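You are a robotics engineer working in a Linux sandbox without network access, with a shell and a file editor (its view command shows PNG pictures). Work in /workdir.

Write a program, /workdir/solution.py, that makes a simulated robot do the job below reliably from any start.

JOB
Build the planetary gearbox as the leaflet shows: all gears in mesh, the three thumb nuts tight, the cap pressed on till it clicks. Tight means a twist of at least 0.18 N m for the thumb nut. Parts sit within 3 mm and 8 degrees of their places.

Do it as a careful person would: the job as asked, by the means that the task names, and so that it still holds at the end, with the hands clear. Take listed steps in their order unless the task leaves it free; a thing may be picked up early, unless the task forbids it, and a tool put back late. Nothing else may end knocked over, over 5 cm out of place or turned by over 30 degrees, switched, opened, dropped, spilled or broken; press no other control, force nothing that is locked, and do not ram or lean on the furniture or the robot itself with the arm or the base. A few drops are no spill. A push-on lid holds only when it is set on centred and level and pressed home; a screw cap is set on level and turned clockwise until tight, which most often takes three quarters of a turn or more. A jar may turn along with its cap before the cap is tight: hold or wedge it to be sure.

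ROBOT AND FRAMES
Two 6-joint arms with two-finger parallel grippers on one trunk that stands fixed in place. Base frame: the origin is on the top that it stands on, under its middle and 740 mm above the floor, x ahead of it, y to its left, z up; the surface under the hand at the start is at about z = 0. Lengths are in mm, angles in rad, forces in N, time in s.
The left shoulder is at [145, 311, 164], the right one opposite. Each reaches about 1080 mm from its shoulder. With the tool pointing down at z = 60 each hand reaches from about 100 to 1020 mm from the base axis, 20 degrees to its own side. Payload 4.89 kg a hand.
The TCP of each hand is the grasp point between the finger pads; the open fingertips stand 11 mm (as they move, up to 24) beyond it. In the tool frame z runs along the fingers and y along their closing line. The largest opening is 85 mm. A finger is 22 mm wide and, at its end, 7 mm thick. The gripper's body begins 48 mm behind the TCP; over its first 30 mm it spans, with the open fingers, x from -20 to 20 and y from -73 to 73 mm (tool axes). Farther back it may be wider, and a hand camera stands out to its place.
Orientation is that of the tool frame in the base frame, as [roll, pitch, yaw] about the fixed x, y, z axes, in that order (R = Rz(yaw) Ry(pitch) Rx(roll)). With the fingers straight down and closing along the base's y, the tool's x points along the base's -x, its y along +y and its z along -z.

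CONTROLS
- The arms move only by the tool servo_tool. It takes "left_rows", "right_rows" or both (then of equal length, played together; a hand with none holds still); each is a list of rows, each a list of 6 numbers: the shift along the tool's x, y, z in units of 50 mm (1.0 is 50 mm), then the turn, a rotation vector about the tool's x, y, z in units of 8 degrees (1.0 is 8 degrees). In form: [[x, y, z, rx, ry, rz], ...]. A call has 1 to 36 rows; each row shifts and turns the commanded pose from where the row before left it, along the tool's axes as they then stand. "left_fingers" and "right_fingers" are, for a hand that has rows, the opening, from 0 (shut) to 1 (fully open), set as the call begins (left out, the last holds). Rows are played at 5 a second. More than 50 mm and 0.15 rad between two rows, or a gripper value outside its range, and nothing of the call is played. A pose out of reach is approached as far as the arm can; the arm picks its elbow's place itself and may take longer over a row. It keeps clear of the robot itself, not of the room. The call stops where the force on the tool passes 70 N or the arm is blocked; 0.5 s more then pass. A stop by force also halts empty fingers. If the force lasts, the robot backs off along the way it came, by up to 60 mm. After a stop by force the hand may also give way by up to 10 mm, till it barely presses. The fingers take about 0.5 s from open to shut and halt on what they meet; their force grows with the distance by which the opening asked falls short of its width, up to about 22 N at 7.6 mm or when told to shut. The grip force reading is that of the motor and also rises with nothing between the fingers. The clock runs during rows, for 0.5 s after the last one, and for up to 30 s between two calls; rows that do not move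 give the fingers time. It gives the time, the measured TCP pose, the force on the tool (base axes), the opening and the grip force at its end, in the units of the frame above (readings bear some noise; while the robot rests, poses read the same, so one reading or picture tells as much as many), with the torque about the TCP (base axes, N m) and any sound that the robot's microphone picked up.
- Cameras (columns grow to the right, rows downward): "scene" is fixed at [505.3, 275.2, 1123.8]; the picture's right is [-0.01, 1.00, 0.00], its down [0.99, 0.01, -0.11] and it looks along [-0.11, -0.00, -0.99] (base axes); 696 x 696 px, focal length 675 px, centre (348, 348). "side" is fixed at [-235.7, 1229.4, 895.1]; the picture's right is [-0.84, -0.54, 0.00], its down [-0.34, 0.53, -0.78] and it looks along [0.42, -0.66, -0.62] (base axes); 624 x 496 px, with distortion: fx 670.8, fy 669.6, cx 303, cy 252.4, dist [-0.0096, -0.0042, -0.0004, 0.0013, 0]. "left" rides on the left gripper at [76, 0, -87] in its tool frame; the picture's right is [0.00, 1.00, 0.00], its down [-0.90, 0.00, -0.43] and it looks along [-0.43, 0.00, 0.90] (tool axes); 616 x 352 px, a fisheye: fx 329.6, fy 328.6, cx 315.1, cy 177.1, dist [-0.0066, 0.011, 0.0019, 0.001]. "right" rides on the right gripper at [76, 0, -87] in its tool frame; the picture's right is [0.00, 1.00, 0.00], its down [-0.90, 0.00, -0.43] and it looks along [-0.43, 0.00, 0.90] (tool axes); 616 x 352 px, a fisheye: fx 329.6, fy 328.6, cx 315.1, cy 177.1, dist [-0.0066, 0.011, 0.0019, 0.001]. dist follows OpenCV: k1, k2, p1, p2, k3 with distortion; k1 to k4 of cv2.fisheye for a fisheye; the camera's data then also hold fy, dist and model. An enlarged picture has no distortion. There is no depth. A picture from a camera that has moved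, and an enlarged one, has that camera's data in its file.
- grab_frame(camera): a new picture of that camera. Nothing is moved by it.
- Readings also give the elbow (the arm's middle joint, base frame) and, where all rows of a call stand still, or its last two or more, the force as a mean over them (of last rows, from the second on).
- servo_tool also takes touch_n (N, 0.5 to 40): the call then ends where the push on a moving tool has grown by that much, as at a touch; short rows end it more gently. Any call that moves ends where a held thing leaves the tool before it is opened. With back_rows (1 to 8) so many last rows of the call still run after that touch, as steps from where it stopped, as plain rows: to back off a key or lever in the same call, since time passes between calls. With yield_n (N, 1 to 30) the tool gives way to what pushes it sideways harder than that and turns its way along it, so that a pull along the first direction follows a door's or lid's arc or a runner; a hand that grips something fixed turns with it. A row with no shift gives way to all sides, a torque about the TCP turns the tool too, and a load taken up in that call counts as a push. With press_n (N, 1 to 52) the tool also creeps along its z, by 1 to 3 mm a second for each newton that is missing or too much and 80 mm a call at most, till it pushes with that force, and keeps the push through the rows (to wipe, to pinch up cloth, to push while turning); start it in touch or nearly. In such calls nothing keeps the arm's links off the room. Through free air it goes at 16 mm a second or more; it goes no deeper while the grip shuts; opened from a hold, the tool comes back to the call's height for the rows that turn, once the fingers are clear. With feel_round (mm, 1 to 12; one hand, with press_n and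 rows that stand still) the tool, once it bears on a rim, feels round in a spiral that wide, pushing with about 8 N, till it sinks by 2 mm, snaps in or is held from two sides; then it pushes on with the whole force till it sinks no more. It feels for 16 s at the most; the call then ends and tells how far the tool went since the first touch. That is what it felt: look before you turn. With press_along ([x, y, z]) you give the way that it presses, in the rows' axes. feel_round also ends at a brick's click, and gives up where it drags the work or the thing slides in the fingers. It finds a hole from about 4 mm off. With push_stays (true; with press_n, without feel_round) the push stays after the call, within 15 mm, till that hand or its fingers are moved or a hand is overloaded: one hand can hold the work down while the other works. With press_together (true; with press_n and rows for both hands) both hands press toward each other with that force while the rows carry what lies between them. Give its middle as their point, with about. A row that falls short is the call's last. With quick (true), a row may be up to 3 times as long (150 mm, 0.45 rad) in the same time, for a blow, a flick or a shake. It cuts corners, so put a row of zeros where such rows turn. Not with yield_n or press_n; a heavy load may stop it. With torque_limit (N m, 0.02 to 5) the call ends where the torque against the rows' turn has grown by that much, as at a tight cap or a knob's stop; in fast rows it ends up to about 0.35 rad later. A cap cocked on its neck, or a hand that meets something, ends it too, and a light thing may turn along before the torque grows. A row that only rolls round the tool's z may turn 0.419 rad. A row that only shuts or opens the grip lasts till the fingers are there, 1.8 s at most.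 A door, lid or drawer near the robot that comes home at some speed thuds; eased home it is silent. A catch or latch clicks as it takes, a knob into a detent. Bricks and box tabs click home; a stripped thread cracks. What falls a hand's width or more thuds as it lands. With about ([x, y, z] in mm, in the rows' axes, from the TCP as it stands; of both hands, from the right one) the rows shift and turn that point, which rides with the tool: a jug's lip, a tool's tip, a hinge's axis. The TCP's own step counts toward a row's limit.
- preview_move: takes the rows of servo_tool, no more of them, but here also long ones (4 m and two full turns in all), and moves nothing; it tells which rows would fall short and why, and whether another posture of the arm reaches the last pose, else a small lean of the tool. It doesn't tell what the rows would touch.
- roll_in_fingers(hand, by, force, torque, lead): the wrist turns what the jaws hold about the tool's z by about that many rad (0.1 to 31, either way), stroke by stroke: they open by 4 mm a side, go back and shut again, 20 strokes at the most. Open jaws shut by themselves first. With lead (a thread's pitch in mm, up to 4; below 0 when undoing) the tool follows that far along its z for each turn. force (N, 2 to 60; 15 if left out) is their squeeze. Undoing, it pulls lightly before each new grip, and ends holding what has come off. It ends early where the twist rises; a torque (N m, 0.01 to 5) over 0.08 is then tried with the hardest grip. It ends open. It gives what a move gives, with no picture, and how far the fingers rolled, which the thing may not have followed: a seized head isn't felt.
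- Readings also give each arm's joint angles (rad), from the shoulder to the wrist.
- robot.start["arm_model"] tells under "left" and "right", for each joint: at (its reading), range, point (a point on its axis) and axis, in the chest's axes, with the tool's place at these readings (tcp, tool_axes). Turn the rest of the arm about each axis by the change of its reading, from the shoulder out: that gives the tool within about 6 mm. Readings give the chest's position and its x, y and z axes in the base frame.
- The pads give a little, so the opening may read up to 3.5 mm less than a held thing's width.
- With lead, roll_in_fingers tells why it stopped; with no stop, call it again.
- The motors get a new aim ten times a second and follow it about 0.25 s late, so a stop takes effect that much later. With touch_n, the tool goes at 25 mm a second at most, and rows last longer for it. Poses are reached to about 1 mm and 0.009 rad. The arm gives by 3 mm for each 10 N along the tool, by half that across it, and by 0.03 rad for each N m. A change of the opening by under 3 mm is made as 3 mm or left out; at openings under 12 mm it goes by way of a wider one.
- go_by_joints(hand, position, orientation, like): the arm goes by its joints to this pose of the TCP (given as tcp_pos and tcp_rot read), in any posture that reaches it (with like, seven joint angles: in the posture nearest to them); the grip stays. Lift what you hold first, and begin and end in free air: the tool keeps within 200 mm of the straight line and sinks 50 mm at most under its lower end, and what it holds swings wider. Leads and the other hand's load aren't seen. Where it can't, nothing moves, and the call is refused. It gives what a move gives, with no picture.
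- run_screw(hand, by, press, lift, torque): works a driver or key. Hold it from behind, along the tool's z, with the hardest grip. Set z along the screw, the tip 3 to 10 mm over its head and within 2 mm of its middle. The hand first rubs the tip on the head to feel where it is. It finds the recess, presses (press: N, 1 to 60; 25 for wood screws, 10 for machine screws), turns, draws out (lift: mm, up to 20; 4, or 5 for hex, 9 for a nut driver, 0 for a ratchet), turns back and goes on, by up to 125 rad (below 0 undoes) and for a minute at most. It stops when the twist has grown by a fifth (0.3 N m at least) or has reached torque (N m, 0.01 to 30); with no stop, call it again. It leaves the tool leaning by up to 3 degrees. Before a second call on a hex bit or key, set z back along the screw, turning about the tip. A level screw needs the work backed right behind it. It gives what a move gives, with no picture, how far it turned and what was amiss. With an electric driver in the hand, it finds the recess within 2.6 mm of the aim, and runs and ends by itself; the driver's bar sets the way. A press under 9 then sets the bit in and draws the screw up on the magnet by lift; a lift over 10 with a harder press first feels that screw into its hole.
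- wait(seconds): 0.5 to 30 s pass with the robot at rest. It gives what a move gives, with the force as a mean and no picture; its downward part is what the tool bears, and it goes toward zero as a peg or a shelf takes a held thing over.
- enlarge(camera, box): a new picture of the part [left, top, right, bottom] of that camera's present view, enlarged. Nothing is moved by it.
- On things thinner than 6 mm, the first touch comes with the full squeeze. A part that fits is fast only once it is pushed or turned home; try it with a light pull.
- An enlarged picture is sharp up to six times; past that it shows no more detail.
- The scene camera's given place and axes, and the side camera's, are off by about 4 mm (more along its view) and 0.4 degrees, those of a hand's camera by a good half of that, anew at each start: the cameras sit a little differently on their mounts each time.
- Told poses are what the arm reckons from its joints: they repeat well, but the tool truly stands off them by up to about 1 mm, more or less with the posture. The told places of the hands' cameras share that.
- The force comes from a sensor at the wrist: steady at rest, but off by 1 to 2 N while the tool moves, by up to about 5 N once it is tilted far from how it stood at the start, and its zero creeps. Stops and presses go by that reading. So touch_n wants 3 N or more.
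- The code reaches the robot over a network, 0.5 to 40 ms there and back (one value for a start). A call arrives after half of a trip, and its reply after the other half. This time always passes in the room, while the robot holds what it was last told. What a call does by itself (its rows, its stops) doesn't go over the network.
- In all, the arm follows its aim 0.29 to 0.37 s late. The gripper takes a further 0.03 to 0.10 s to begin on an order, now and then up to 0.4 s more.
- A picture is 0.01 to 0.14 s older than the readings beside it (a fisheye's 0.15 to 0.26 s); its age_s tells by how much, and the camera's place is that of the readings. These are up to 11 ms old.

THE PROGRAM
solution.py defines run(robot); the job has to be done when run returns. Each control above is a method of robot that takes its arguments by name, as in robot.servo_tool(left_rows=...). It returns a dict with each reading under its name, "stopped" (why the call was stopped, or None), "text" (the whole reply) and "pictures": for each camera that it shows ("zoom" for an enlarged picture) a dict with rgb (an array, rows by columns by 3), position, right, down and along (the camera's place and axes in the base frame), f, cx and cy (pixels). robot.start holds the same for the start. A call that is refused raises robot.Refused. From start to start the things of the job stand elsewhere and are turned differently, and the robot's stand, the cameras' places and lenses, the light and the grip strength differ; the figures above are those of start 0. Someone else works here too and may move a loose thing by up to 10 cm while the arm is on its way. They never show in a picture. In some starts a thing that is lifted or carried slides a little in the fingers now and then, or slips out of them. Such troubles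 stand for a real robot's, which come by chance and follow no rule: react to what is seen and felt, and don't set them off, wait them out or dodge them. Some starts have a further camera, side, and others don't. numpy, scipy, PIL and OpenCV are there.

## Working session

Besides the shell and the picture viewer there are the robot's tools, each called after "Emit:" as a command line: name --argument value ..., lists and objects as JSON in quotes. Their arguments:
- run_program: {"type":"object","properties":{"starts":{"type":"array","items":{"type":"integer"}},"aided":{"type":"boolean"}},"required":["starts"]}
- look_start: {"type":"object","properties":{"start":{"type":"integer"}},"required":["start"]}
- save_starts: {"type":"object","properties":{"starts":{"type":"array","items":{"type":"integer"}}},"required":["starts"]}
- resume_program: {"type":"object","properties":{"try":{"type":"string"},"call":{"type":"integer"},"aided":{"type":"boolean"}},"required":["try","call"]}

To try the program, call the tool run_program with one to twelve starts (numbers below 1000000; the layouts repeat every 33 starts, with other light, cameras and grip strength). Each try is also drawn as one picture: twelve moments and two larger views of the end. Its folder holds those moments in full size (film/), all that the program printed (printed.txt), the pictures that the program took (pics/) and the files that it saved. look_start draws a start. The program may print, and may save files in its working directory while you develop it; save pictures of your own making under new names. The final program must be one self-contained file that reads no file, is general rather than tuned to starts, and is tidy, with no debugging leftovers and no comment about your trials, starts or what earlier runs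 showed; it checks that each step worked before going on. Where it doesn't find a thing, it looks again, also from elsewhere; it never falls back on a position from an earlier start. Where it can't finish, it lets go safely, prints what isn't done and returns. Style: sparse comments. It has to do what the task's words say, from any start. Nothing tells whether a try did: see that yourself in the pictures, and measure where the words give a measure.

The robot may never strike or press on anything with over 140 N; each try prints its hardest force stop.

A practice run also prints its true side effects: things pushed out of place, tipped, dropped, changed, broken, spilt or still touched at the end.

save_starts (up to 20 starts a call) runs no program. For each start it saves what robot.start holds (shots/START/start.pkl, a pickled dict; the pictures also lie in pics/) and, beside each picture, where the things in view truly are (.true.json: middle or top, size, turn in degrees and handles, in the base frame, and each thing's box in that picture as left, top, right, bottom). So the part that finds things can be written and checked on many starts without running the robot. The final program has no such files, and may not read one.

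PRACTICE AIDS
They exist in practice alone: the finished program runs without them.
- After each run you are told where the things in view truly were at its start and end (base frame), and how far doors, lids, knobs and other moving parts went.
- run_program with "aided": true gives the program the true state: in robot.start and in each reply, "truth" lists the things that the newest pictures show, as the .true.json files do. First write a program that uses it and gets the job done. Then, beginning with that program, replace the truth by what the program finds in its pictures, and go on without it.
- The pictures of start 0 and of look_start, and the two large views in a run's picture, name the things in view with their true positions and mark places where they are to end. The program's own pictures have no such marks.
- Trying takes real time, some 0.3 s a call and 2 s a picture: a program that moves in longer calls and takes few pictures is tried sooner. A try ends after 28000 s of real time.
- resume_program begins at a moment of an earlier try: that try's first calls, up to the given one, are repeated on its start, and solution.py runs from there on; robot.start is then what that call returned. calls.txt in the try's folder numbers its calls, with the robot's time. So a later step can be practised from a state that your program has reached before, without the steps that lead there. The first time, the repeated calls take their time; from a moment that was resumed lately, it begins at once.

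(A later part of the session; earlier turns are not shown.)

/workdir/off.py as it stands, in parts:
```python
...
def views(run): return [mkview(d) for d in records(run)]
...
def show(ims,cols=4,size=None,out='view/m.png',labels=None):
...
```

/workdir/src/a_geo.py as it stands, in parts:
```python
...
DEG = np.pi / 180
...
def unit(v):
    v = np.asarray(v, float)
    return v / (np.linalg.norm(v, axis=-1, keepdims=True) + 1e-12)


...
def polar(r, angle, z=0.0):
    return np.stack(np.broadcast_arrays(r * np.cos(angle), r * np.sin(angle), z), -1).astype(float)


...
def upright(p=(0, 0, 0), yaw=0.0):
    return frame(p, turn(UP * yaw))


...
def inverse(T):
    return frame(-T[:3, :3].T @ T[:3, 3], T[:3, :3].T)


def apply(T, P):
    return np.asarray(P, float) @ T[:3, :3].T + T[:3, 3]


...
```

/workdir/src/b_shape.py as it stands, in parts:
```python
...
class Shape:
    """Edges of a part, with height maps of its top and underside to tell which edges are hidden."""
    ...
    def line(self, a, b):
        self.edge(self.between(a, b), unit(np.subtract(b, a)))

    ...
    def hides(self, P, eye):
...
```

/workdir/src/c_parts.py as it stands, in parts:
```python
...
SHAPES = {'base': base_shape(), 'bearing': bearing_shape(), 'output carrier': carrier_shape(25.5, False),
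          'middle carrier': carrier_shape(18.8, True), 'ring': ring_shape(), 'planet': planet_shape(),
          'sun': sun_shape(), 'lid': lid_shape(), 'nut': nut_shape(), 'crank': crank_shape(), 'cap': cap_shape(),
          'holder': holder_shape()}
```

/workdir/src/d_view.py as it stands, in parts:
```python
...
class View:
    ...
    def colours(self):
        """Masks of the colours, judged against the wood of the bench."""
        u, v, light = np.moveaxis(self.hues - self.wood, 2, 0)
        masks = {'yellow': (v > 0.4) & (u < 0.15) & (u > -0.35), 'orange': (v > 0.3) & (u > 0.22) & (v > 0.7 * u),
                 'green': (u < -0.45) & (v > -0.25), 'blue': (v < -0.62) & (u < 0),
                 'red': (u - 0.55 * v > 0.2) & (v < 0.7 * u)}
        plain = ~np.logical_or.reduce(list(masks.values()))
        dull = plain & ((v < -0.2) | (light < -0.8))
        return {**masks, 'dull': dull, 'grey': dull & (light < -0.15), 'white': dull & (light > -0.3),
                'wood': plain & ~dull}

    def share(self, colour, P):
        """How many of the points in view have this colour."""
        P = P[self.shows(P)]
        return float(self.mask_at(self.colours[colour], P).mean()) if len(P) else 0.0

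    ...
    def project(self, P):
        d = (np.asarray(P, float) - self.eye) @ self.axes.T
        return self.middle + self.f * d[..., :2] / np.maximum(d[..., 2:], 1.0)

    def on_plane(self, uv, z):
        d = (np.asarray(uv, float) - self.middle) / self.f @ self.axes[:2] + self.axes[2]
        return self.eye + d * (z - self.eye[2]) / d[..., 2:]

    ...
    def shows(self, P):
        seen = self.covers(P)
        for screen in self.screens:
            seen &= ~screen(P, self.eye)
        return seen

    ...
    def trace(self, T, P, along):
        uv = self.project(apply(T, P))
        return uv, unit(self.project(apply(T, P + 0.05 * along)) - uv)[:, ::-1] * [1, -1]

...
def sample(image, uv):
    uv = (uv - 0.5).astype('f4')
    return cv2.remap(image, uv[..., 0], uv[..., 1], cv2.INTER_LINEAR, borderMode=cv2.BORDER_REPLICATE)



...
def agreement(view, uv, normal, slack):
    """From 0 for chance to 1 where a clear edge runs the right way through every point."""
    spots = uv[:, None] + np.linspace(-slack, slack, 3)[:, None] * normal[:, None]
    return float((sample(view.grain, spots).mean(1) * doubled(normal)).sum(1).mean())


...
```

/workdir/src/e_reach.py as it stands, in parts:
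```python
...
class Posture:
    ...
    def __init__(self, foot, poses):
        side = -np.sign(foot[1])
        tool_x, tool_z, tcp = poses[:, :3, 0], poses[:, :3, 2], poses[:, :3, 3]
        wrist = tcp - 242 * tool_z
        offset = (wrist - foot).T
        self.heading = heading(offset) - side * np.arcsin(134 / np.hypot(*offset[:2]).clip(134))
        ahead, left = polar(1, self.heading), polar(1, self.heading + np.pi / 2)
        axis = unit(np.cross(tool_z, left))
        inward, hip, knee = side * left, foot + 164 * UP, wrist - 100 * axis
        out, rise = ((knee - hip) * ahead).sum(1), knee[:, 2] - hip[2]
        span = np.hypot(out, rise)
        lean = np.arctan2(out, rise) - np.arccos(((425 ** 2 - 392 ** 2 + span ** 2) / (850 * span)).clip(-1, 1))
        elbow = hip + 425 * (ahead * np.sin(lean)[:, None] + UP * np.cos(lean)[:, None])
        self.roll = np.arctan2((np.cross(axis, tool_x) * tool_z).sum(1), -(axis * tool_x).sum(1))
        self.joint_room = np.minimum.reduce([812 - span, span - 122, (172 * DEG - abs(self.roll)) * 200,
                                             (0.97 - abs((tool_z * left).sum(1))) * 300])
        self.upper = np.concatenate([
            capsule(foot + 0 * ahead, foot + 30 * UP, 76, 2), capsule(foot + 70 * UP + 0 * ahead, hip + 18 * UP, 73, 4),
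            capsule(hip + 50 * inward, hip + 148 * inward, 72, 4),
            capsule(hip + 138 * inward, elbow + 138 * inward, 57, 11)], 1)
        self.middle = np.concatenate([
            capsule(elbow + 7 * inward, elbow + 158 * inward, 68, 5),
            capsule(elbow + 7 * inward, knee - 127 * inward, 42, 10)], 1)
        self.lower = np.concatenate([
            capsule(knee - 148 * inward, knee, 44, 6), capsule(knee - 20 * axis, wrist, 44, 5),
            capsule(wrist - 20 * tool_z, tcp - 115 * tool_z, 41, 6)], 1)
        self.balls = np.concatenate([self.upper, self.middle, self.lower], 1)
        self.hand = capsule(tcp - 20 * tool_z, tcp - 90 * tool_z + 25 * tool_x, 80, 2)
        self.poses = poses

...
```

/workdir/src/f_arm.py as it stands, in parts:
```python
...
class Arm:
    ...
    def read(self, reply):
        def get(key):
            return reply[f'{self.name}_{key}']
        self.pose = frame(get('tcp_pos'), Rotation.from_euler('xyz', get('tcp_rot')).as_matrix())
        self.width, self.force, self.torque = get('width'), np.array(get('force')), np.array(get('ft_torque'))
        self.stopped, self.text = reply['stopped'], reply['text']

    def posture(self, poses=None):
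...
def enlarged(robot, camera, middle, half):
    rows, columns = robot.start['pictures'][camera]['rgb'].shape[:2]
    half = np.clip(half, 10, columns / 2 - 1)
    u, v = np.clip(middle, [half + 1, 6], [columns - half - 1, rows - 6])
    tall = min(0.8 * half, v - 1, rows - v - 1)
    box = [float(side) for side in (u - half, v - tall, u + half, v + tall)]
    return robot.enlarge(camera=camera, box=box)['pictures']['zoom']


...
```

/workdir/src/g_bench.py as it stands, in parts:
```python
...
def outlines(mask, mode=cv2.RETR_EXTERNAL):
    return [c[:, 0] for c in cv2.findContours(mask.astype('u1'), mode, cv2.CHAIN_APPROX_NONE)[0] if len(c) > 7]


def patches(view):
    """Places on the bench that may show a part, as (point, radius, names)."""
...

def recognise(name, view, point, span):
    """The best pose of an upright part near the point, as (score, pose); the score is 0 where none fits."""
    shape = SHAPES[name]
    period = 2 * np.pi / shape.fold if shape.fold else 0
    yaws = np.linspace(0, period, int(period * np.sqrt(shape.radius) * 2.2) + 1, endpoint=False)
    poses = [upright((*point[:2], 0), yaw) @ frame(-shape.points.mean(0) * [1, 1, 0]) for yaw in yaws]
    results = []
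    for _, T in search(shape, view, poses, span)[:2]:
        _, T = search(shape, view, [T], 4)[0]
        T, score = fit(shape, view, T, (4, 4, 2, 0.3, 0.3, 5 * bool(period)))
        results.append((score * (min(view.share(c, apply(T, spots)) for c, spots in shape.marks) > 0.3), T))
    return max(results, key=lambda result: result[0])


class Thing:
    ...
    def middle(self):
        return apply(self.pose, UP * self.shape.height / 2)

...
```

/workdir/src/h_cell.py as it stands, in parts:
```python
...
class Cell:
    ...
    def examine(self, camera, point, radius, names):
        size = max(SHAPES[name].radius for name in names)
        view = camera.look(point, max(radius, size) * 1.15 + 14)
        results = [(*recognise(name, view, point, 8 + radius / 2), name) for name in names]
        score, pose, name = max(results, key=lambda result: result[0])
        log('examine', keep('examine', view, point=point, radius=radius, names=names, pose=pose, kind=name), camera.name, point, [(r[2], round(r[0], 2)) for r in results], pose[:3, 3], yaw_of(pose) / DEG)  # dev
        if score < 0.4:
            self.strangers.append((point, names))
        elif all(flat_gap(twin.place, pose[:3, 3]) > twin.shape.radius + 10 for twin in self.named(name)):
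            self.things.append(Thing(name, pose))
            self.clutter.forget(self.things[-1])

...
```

View /workdir/view/m.png

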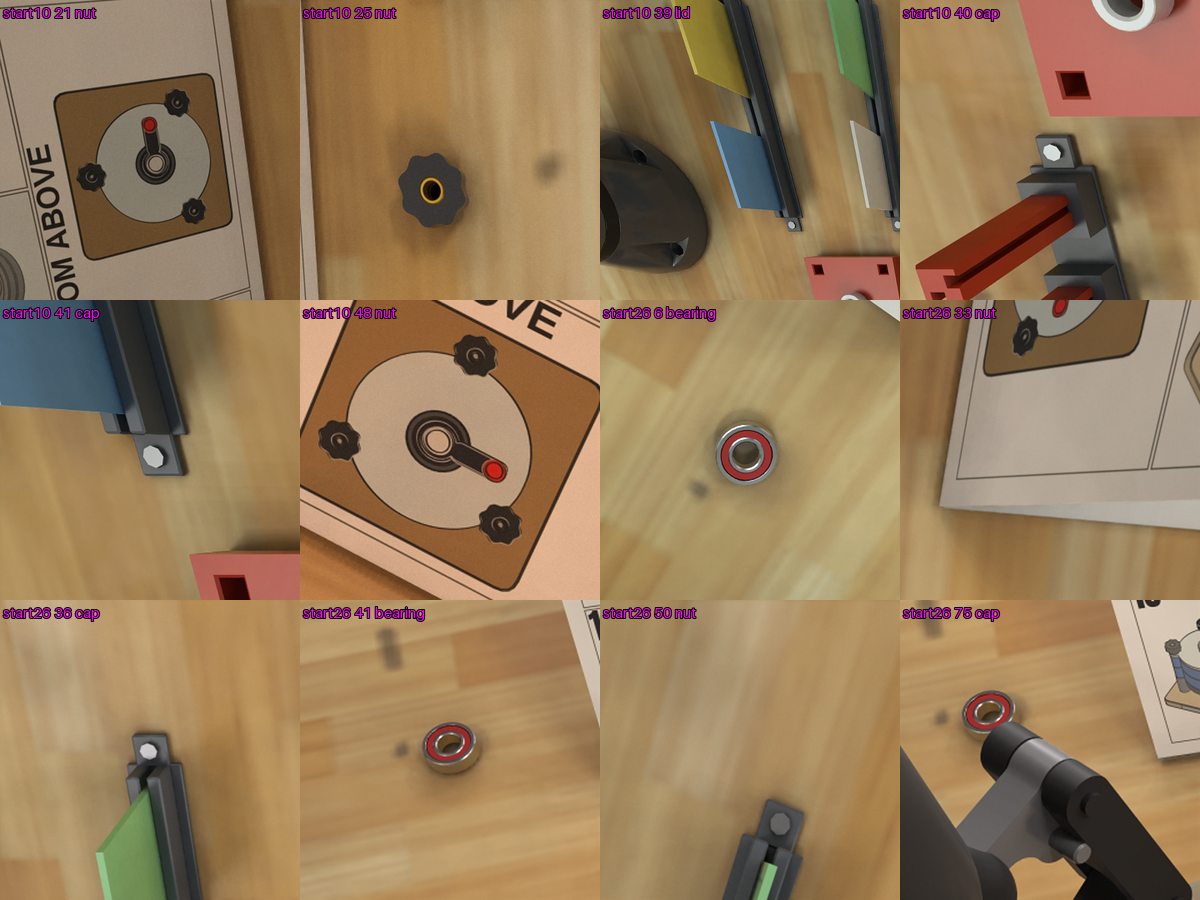

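```bash
cd /workdir && cat > t.py <<'E'
from off import *
ims=[];lab=[]
for v in views('011_start10'):
    if v.d['n'] in (25,19):
        d=v.d; print(v.wood, d['point'],d['radius'])
        P=d['point']+polar(8.5,np.arange(8),8.5)
        print(sample(v.hues,v.project(P)[None])[0]-v.wood)
        ims+= [v.rgb,(v.colours['grey']*255).astype('u1')]
for v in views('011_start26'):
    if v.d['n'] in (1,7,17,23,31,34,37): ims.append(v.rgb)
show(ims[4:],4,400)
E
python3 t.py
```

```text
[0.22 0.4  4.89] [437.03 368.     8.5 ] 14.121893882751465
[[-0.18 -0.38 -0.92]
 [-0.2  -0.37 -0.9 ]
 [-0.19 -0.38 -0.9 ]
 [-0.15 -0.39 -0.91]
 [-0.2  -0.37 -0.95]
 [-0.19 -0.39 -0.92]
 [-0.18 -0.37 -0.92]
 [-0.17 -0.4  -0.91]]
[0.22 0.4  4.89] [509.82 213.31   8.5 ] 13.518309593200684
[[ 0.08  0.18 -0.1 ]
 [ 0.08  0.15 -0.11]
 [-0.    0.03 -0.05]
 [ 0.01  0.02 -0.05]
 [-0.   -0.01 -0.  ]
 [ 0.08  0.17 -0.11]
 [ 0.08  0.18 -0.1 ]
 [ 0.1   0.14 -0.12]]
```

View /workdir/view/m.png

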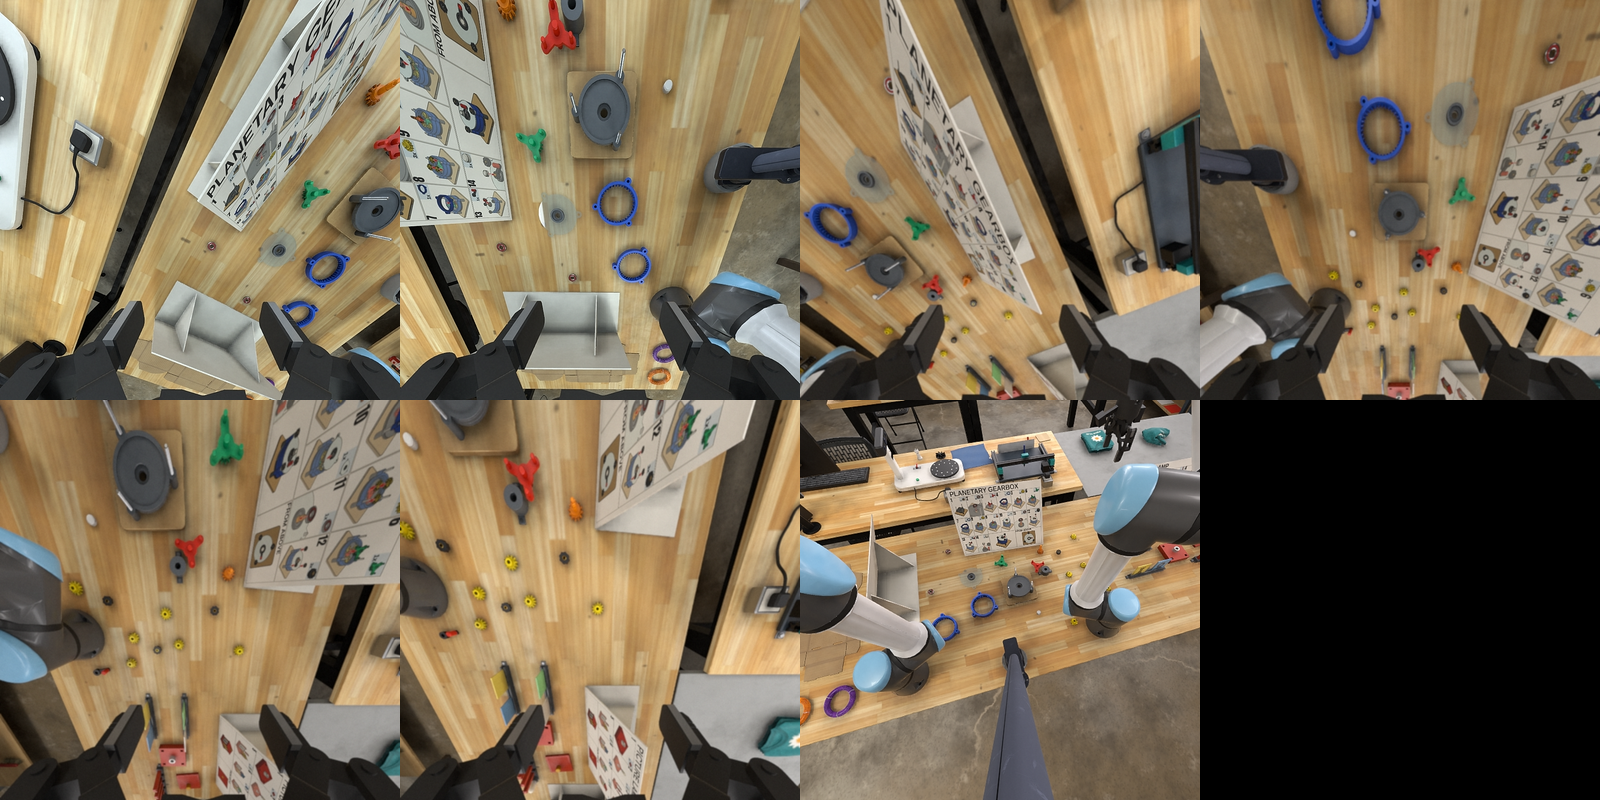

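```bash
cd /workdir && head -12 runs/011_start1/calls.txt | cut -c1-160; tail -2 runs/011_start1/calls.txt | cut -c1-160; grep -c . runs/009_start26/calls.txt; grep -m2 preview runs/009_start26/calls.txt | cut -c1-160; cat > t.py <<'E'
from off import *
for v in views('011_start26'):
    if v.d['n']==34:
        p=np.array([299,-463,8.5]); print(v.project(p), v.share('wood',p+polar(24,np.arange(36)*10*DEG)))
        for o in outlines(v.colours['grey']):
            if np.linalg.norm(o.mean(0)-v.project(p))<15:
                rim=v.on_plane(o+.5+.5*unit(o-o.mean(0)),8.5); print(cv2.contourArea(rim[:,:2].astype('f4')),cv2.minEnclosingCircle(rim[:,:2].astype('f4')))
        u,w=v.project(p).astype(int); print((v.hues-v.wood)[w-6:w+7:3,u-6:u+7:3].transpose(2,0,1))
        ims=[v.rgb[w-30:w+30,u-30:u+30],v.colours['grey'][w-30:w+30,u-30:u+30].astype('u1')*255]
for v in views('011_start1'):
    if v.d['n'] in (49,56):
        T=v.d['pose']
        g=np.mgrid[-110:110:.4,-110:110:.4]; 
        for z in (10,):
            P=np.stack([g[1],-g[0],0*g[0]+z],-1)
            ims.append(sample(v.rgb,v.project(apply(T,P))))
show(ims,4,400)
st=pickle.load(open('shots/0/start.pkl','rb')); print(st.keys()); print(st['arm_model']['left']['range'])
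E
python3 t.py
```

```text
1 1.9 s servo_tool
2 3.9 s servo_tool
3 8.2 s servo_tool
4 12.5 s servo_tool
5 16.2 s servo_tool
6 16.2 s enlarge
7 16.2 s enlarge
8 16.4 s enlarge
9 16.5 s enlarge
10 16.7 s enlarge
11 16.8 s enlarge
12 16.9 s enlarge
86 111.5 s servo_tool
87 111.5 s enlarge
279
5 8.0 s preview_move
6 8.0 s preview_move
[165.54 317.  ] 1.0
160.61037079943344 ((295.5224609375, -465.666748046875), 12.897147178649902)
[[[-0.02 -0.03 -0.01  0.04  0.  ]
  [-0.06 -0.08 -0.04  0.01  0.01]
  [-0.08 -0.05 -0.11 -0.06  0.01]
  [-0.05  0.06 -0.05 -0.13 -0.02]
  [-0.08 -0.04 -0.07 -0.12 -0.01]]

 [[-0.03 -0.04 -0.01  0.03  0.01]
  [-0.16 -0.21 -0.11 -0.02  0.01]
  [-0.22 -0.14 -0.26 -0.19 -0.03]
  [-0.1   0.42 -0.09 -0.29 -0.05]
  [-0.18 -0.07 -0.17 -0.3  -0.08]]

 [[ 0.02 -0.04 -0.1  -0.22 -0.08]
  [-0.39 -0.62 -0.63 -0.43 -0.24]
  [-0.61 -0.5  -0.67 -0.91 -0.45]
  [-0.5  -0.67 -0.36 -0.74 -0.69]
  [-0.6  -0.49 -0.47 -0.73 -0.57]]]
dict_keys(['stopped', 'text', 'clock', 'left_tcp_pos', 'left_tcp_rot', 'left_force', 'left_ft_torque', 'left_width', 'left_grip_force', 'left_joint angles', 'left_elbow', 'right_tcp_pos', 'right_tcp_rot', 'right_force', 'right_ft_torque', 'right_width', 'right_grip_force', 'right_joint angles', 'right_elbow', 'chest position', 'chest axes', 'pictures', 'arm_model'])
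[[-2.96706, 2.96706], [-1.65806, 1.95477], [0.0, 0.0], [0.03491, 2.86234], [-1.15192, 4.76475], [-2.96706, 2.96706], [-3.05433, 3.05433]]
```

View /workdir/view/m.png

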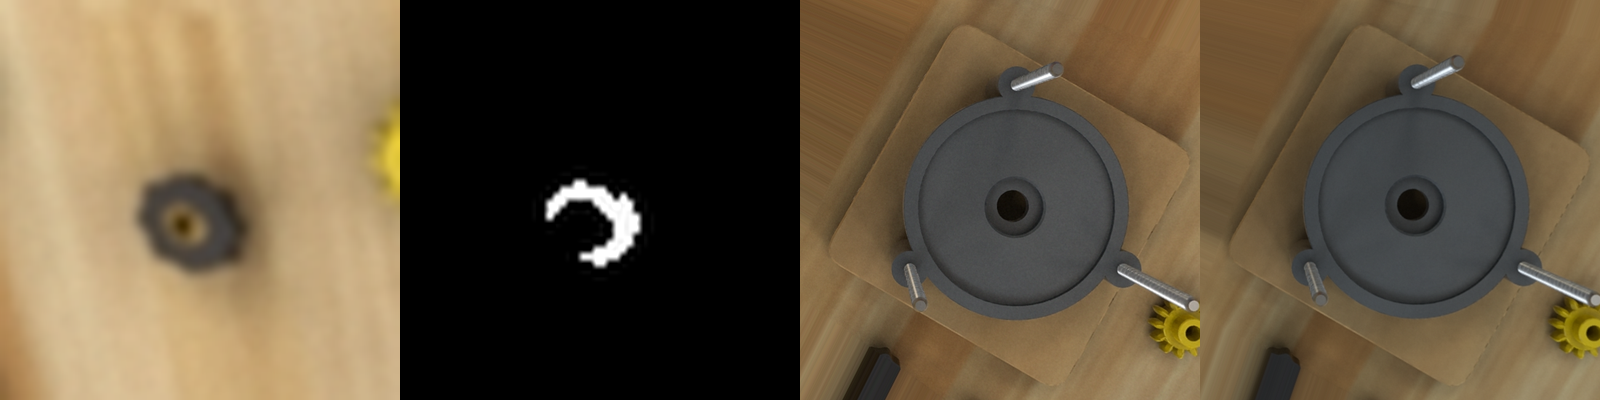

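```bash
cd /workdir && python3 - <<'E'
import re
def sub(f,a,b,n=1):
    s=open(f).read(); assert s.count(a)>=1,(f,a); open(f,'w').write(s.replace(a,b) if n==0 else s.replace(a,b,n))
open('ed.py','w').write('''def sub(f,a,b):
    import glob
    f=glob.glob('/workdir/src/'+f+'*.py')[0]
    s=open(f).read(); assert s.count(a)==1,(f,s.count(a),a); open(f,'w').write(s.replace(a,b))
''')
from ed import sub
sub('d_',"""        return {**masks, 'dull': dull, 'grey': dull & (light < -0.15), 'white': dull & (light > -0.3),
                'wood': plain & ~dull}""","""        grey = (dull | plain & (v + 0.25 * light < -0.24)) & (light < -0.15)
        return {**masks, 'dull': dull, 'grey': grey, 'white': dull & (light > -0.3), 'wood': plain & ~dull}""")
sub('e_',"""                                             (0.97 - abs((tool_z * left).sum(1))) * 300])""",
"""                                             (0.97 - abs((tool_z * left).sum(1))) * 300, np.hypot(*offset[:2]) - 190,
                                             (130 * DEG - abs(self.heading)) * 200])""")
sub('f_',"""        self.stopped, self.text = reply['stopped'], reply['text']
""","""        self.text = reply['text']
        self.stopped = reply['stopped'] or ('out of reach' if 'as far as the arm can' in self.text else None)
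""")
sub('f_',"""    half = np.clip(half, 10, columns / 2 - 1)
""","""    half = np.clip(half + max(6 - middle[1], middle[1] + 6 - rows, 0) * 1.3, 10, columns / 2 - 1)
""")
sub('h_',"        if score < 0.4:\n","        if score < least_score(name):\n")
sub('g_',"""def recognise(name,""","""def least_score(name):
    return 0.55 if name in ('bearing', 'nut', 'cap', 'holder') else 0.4


def recognise(name,""")
E
cat > t.py <<'E'
from off import *
# board edges
for v in views('011_start1'):
    if v.name=='calib' and v.d['n']<54:
        T=v.d['pose']; res=[]
        for k in range(3):
            best=(0,)
            for h in np.arange(73,78,.5):
              for z in (8,9,10,11,12):
                s=Shape(1,1,4,3)
                c=polar(h*2**.5,np.radians(45+90*np.arange(5)),z)
                for a,b in itertools.pairwise(c): s.line(a+.1*(b-a),b+.1*(a-b))
                TT=T@upright(yaw=k*120*DEG); m=v.shows(apply(TT,s.points))&~SHAPES['base'].hides(s.points,apply(inverse(TT),v.eye))
                best=max(best,(round(agreement(v,*v.trace(TT,s.points[m],s.tangents[m]),1),2),h,z))
            res.append(best)
        print(res)
for r in ('011_start10','011_start26','011_start1'):
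    n=0
    for v in views(r):
        if v.name.startswith('wide') and v.d['n']<37: n+=len(list(patches(v)))
    print(r,n)
E
python3 t.py
```

```text
[(0.17, np.float64(76.5), 9), (0.1, np.float64(76.5), 8), (0.53, np.float64(75.0), 12)]
[(0.12, np.float64(77.0), 12), (0.13, np.float64(74.5), 11), (0.41, np.float64(75.5), 12)]
[(0.09, np.float64(76.5), 11), (0.07, np.float64(74.0), 11), (0.57, np.float64(76.0), 9)]
[(0.09, np.float64(74.0), 11), (0.07, np.float64(73.0), 8), (0.51, np.float64(76.0), 10)]
[(0.11, np.float64(75.5), 8), (0.11, np.float64(75.5), 8), (0.49, np.float64(75.0), 12)]
[(0.11, np.float64(73.0), 8), (0.1, np.float64(77.5), 9), (0.52, np.float64(75.0), 12)]
[(0.14, np.float64(76.0), 12), (0.13, np.float64(74.0), 12), (0.52, np.float64(76.5), 8)]
011_start10 114
011_start26 90
011_start1 92
```

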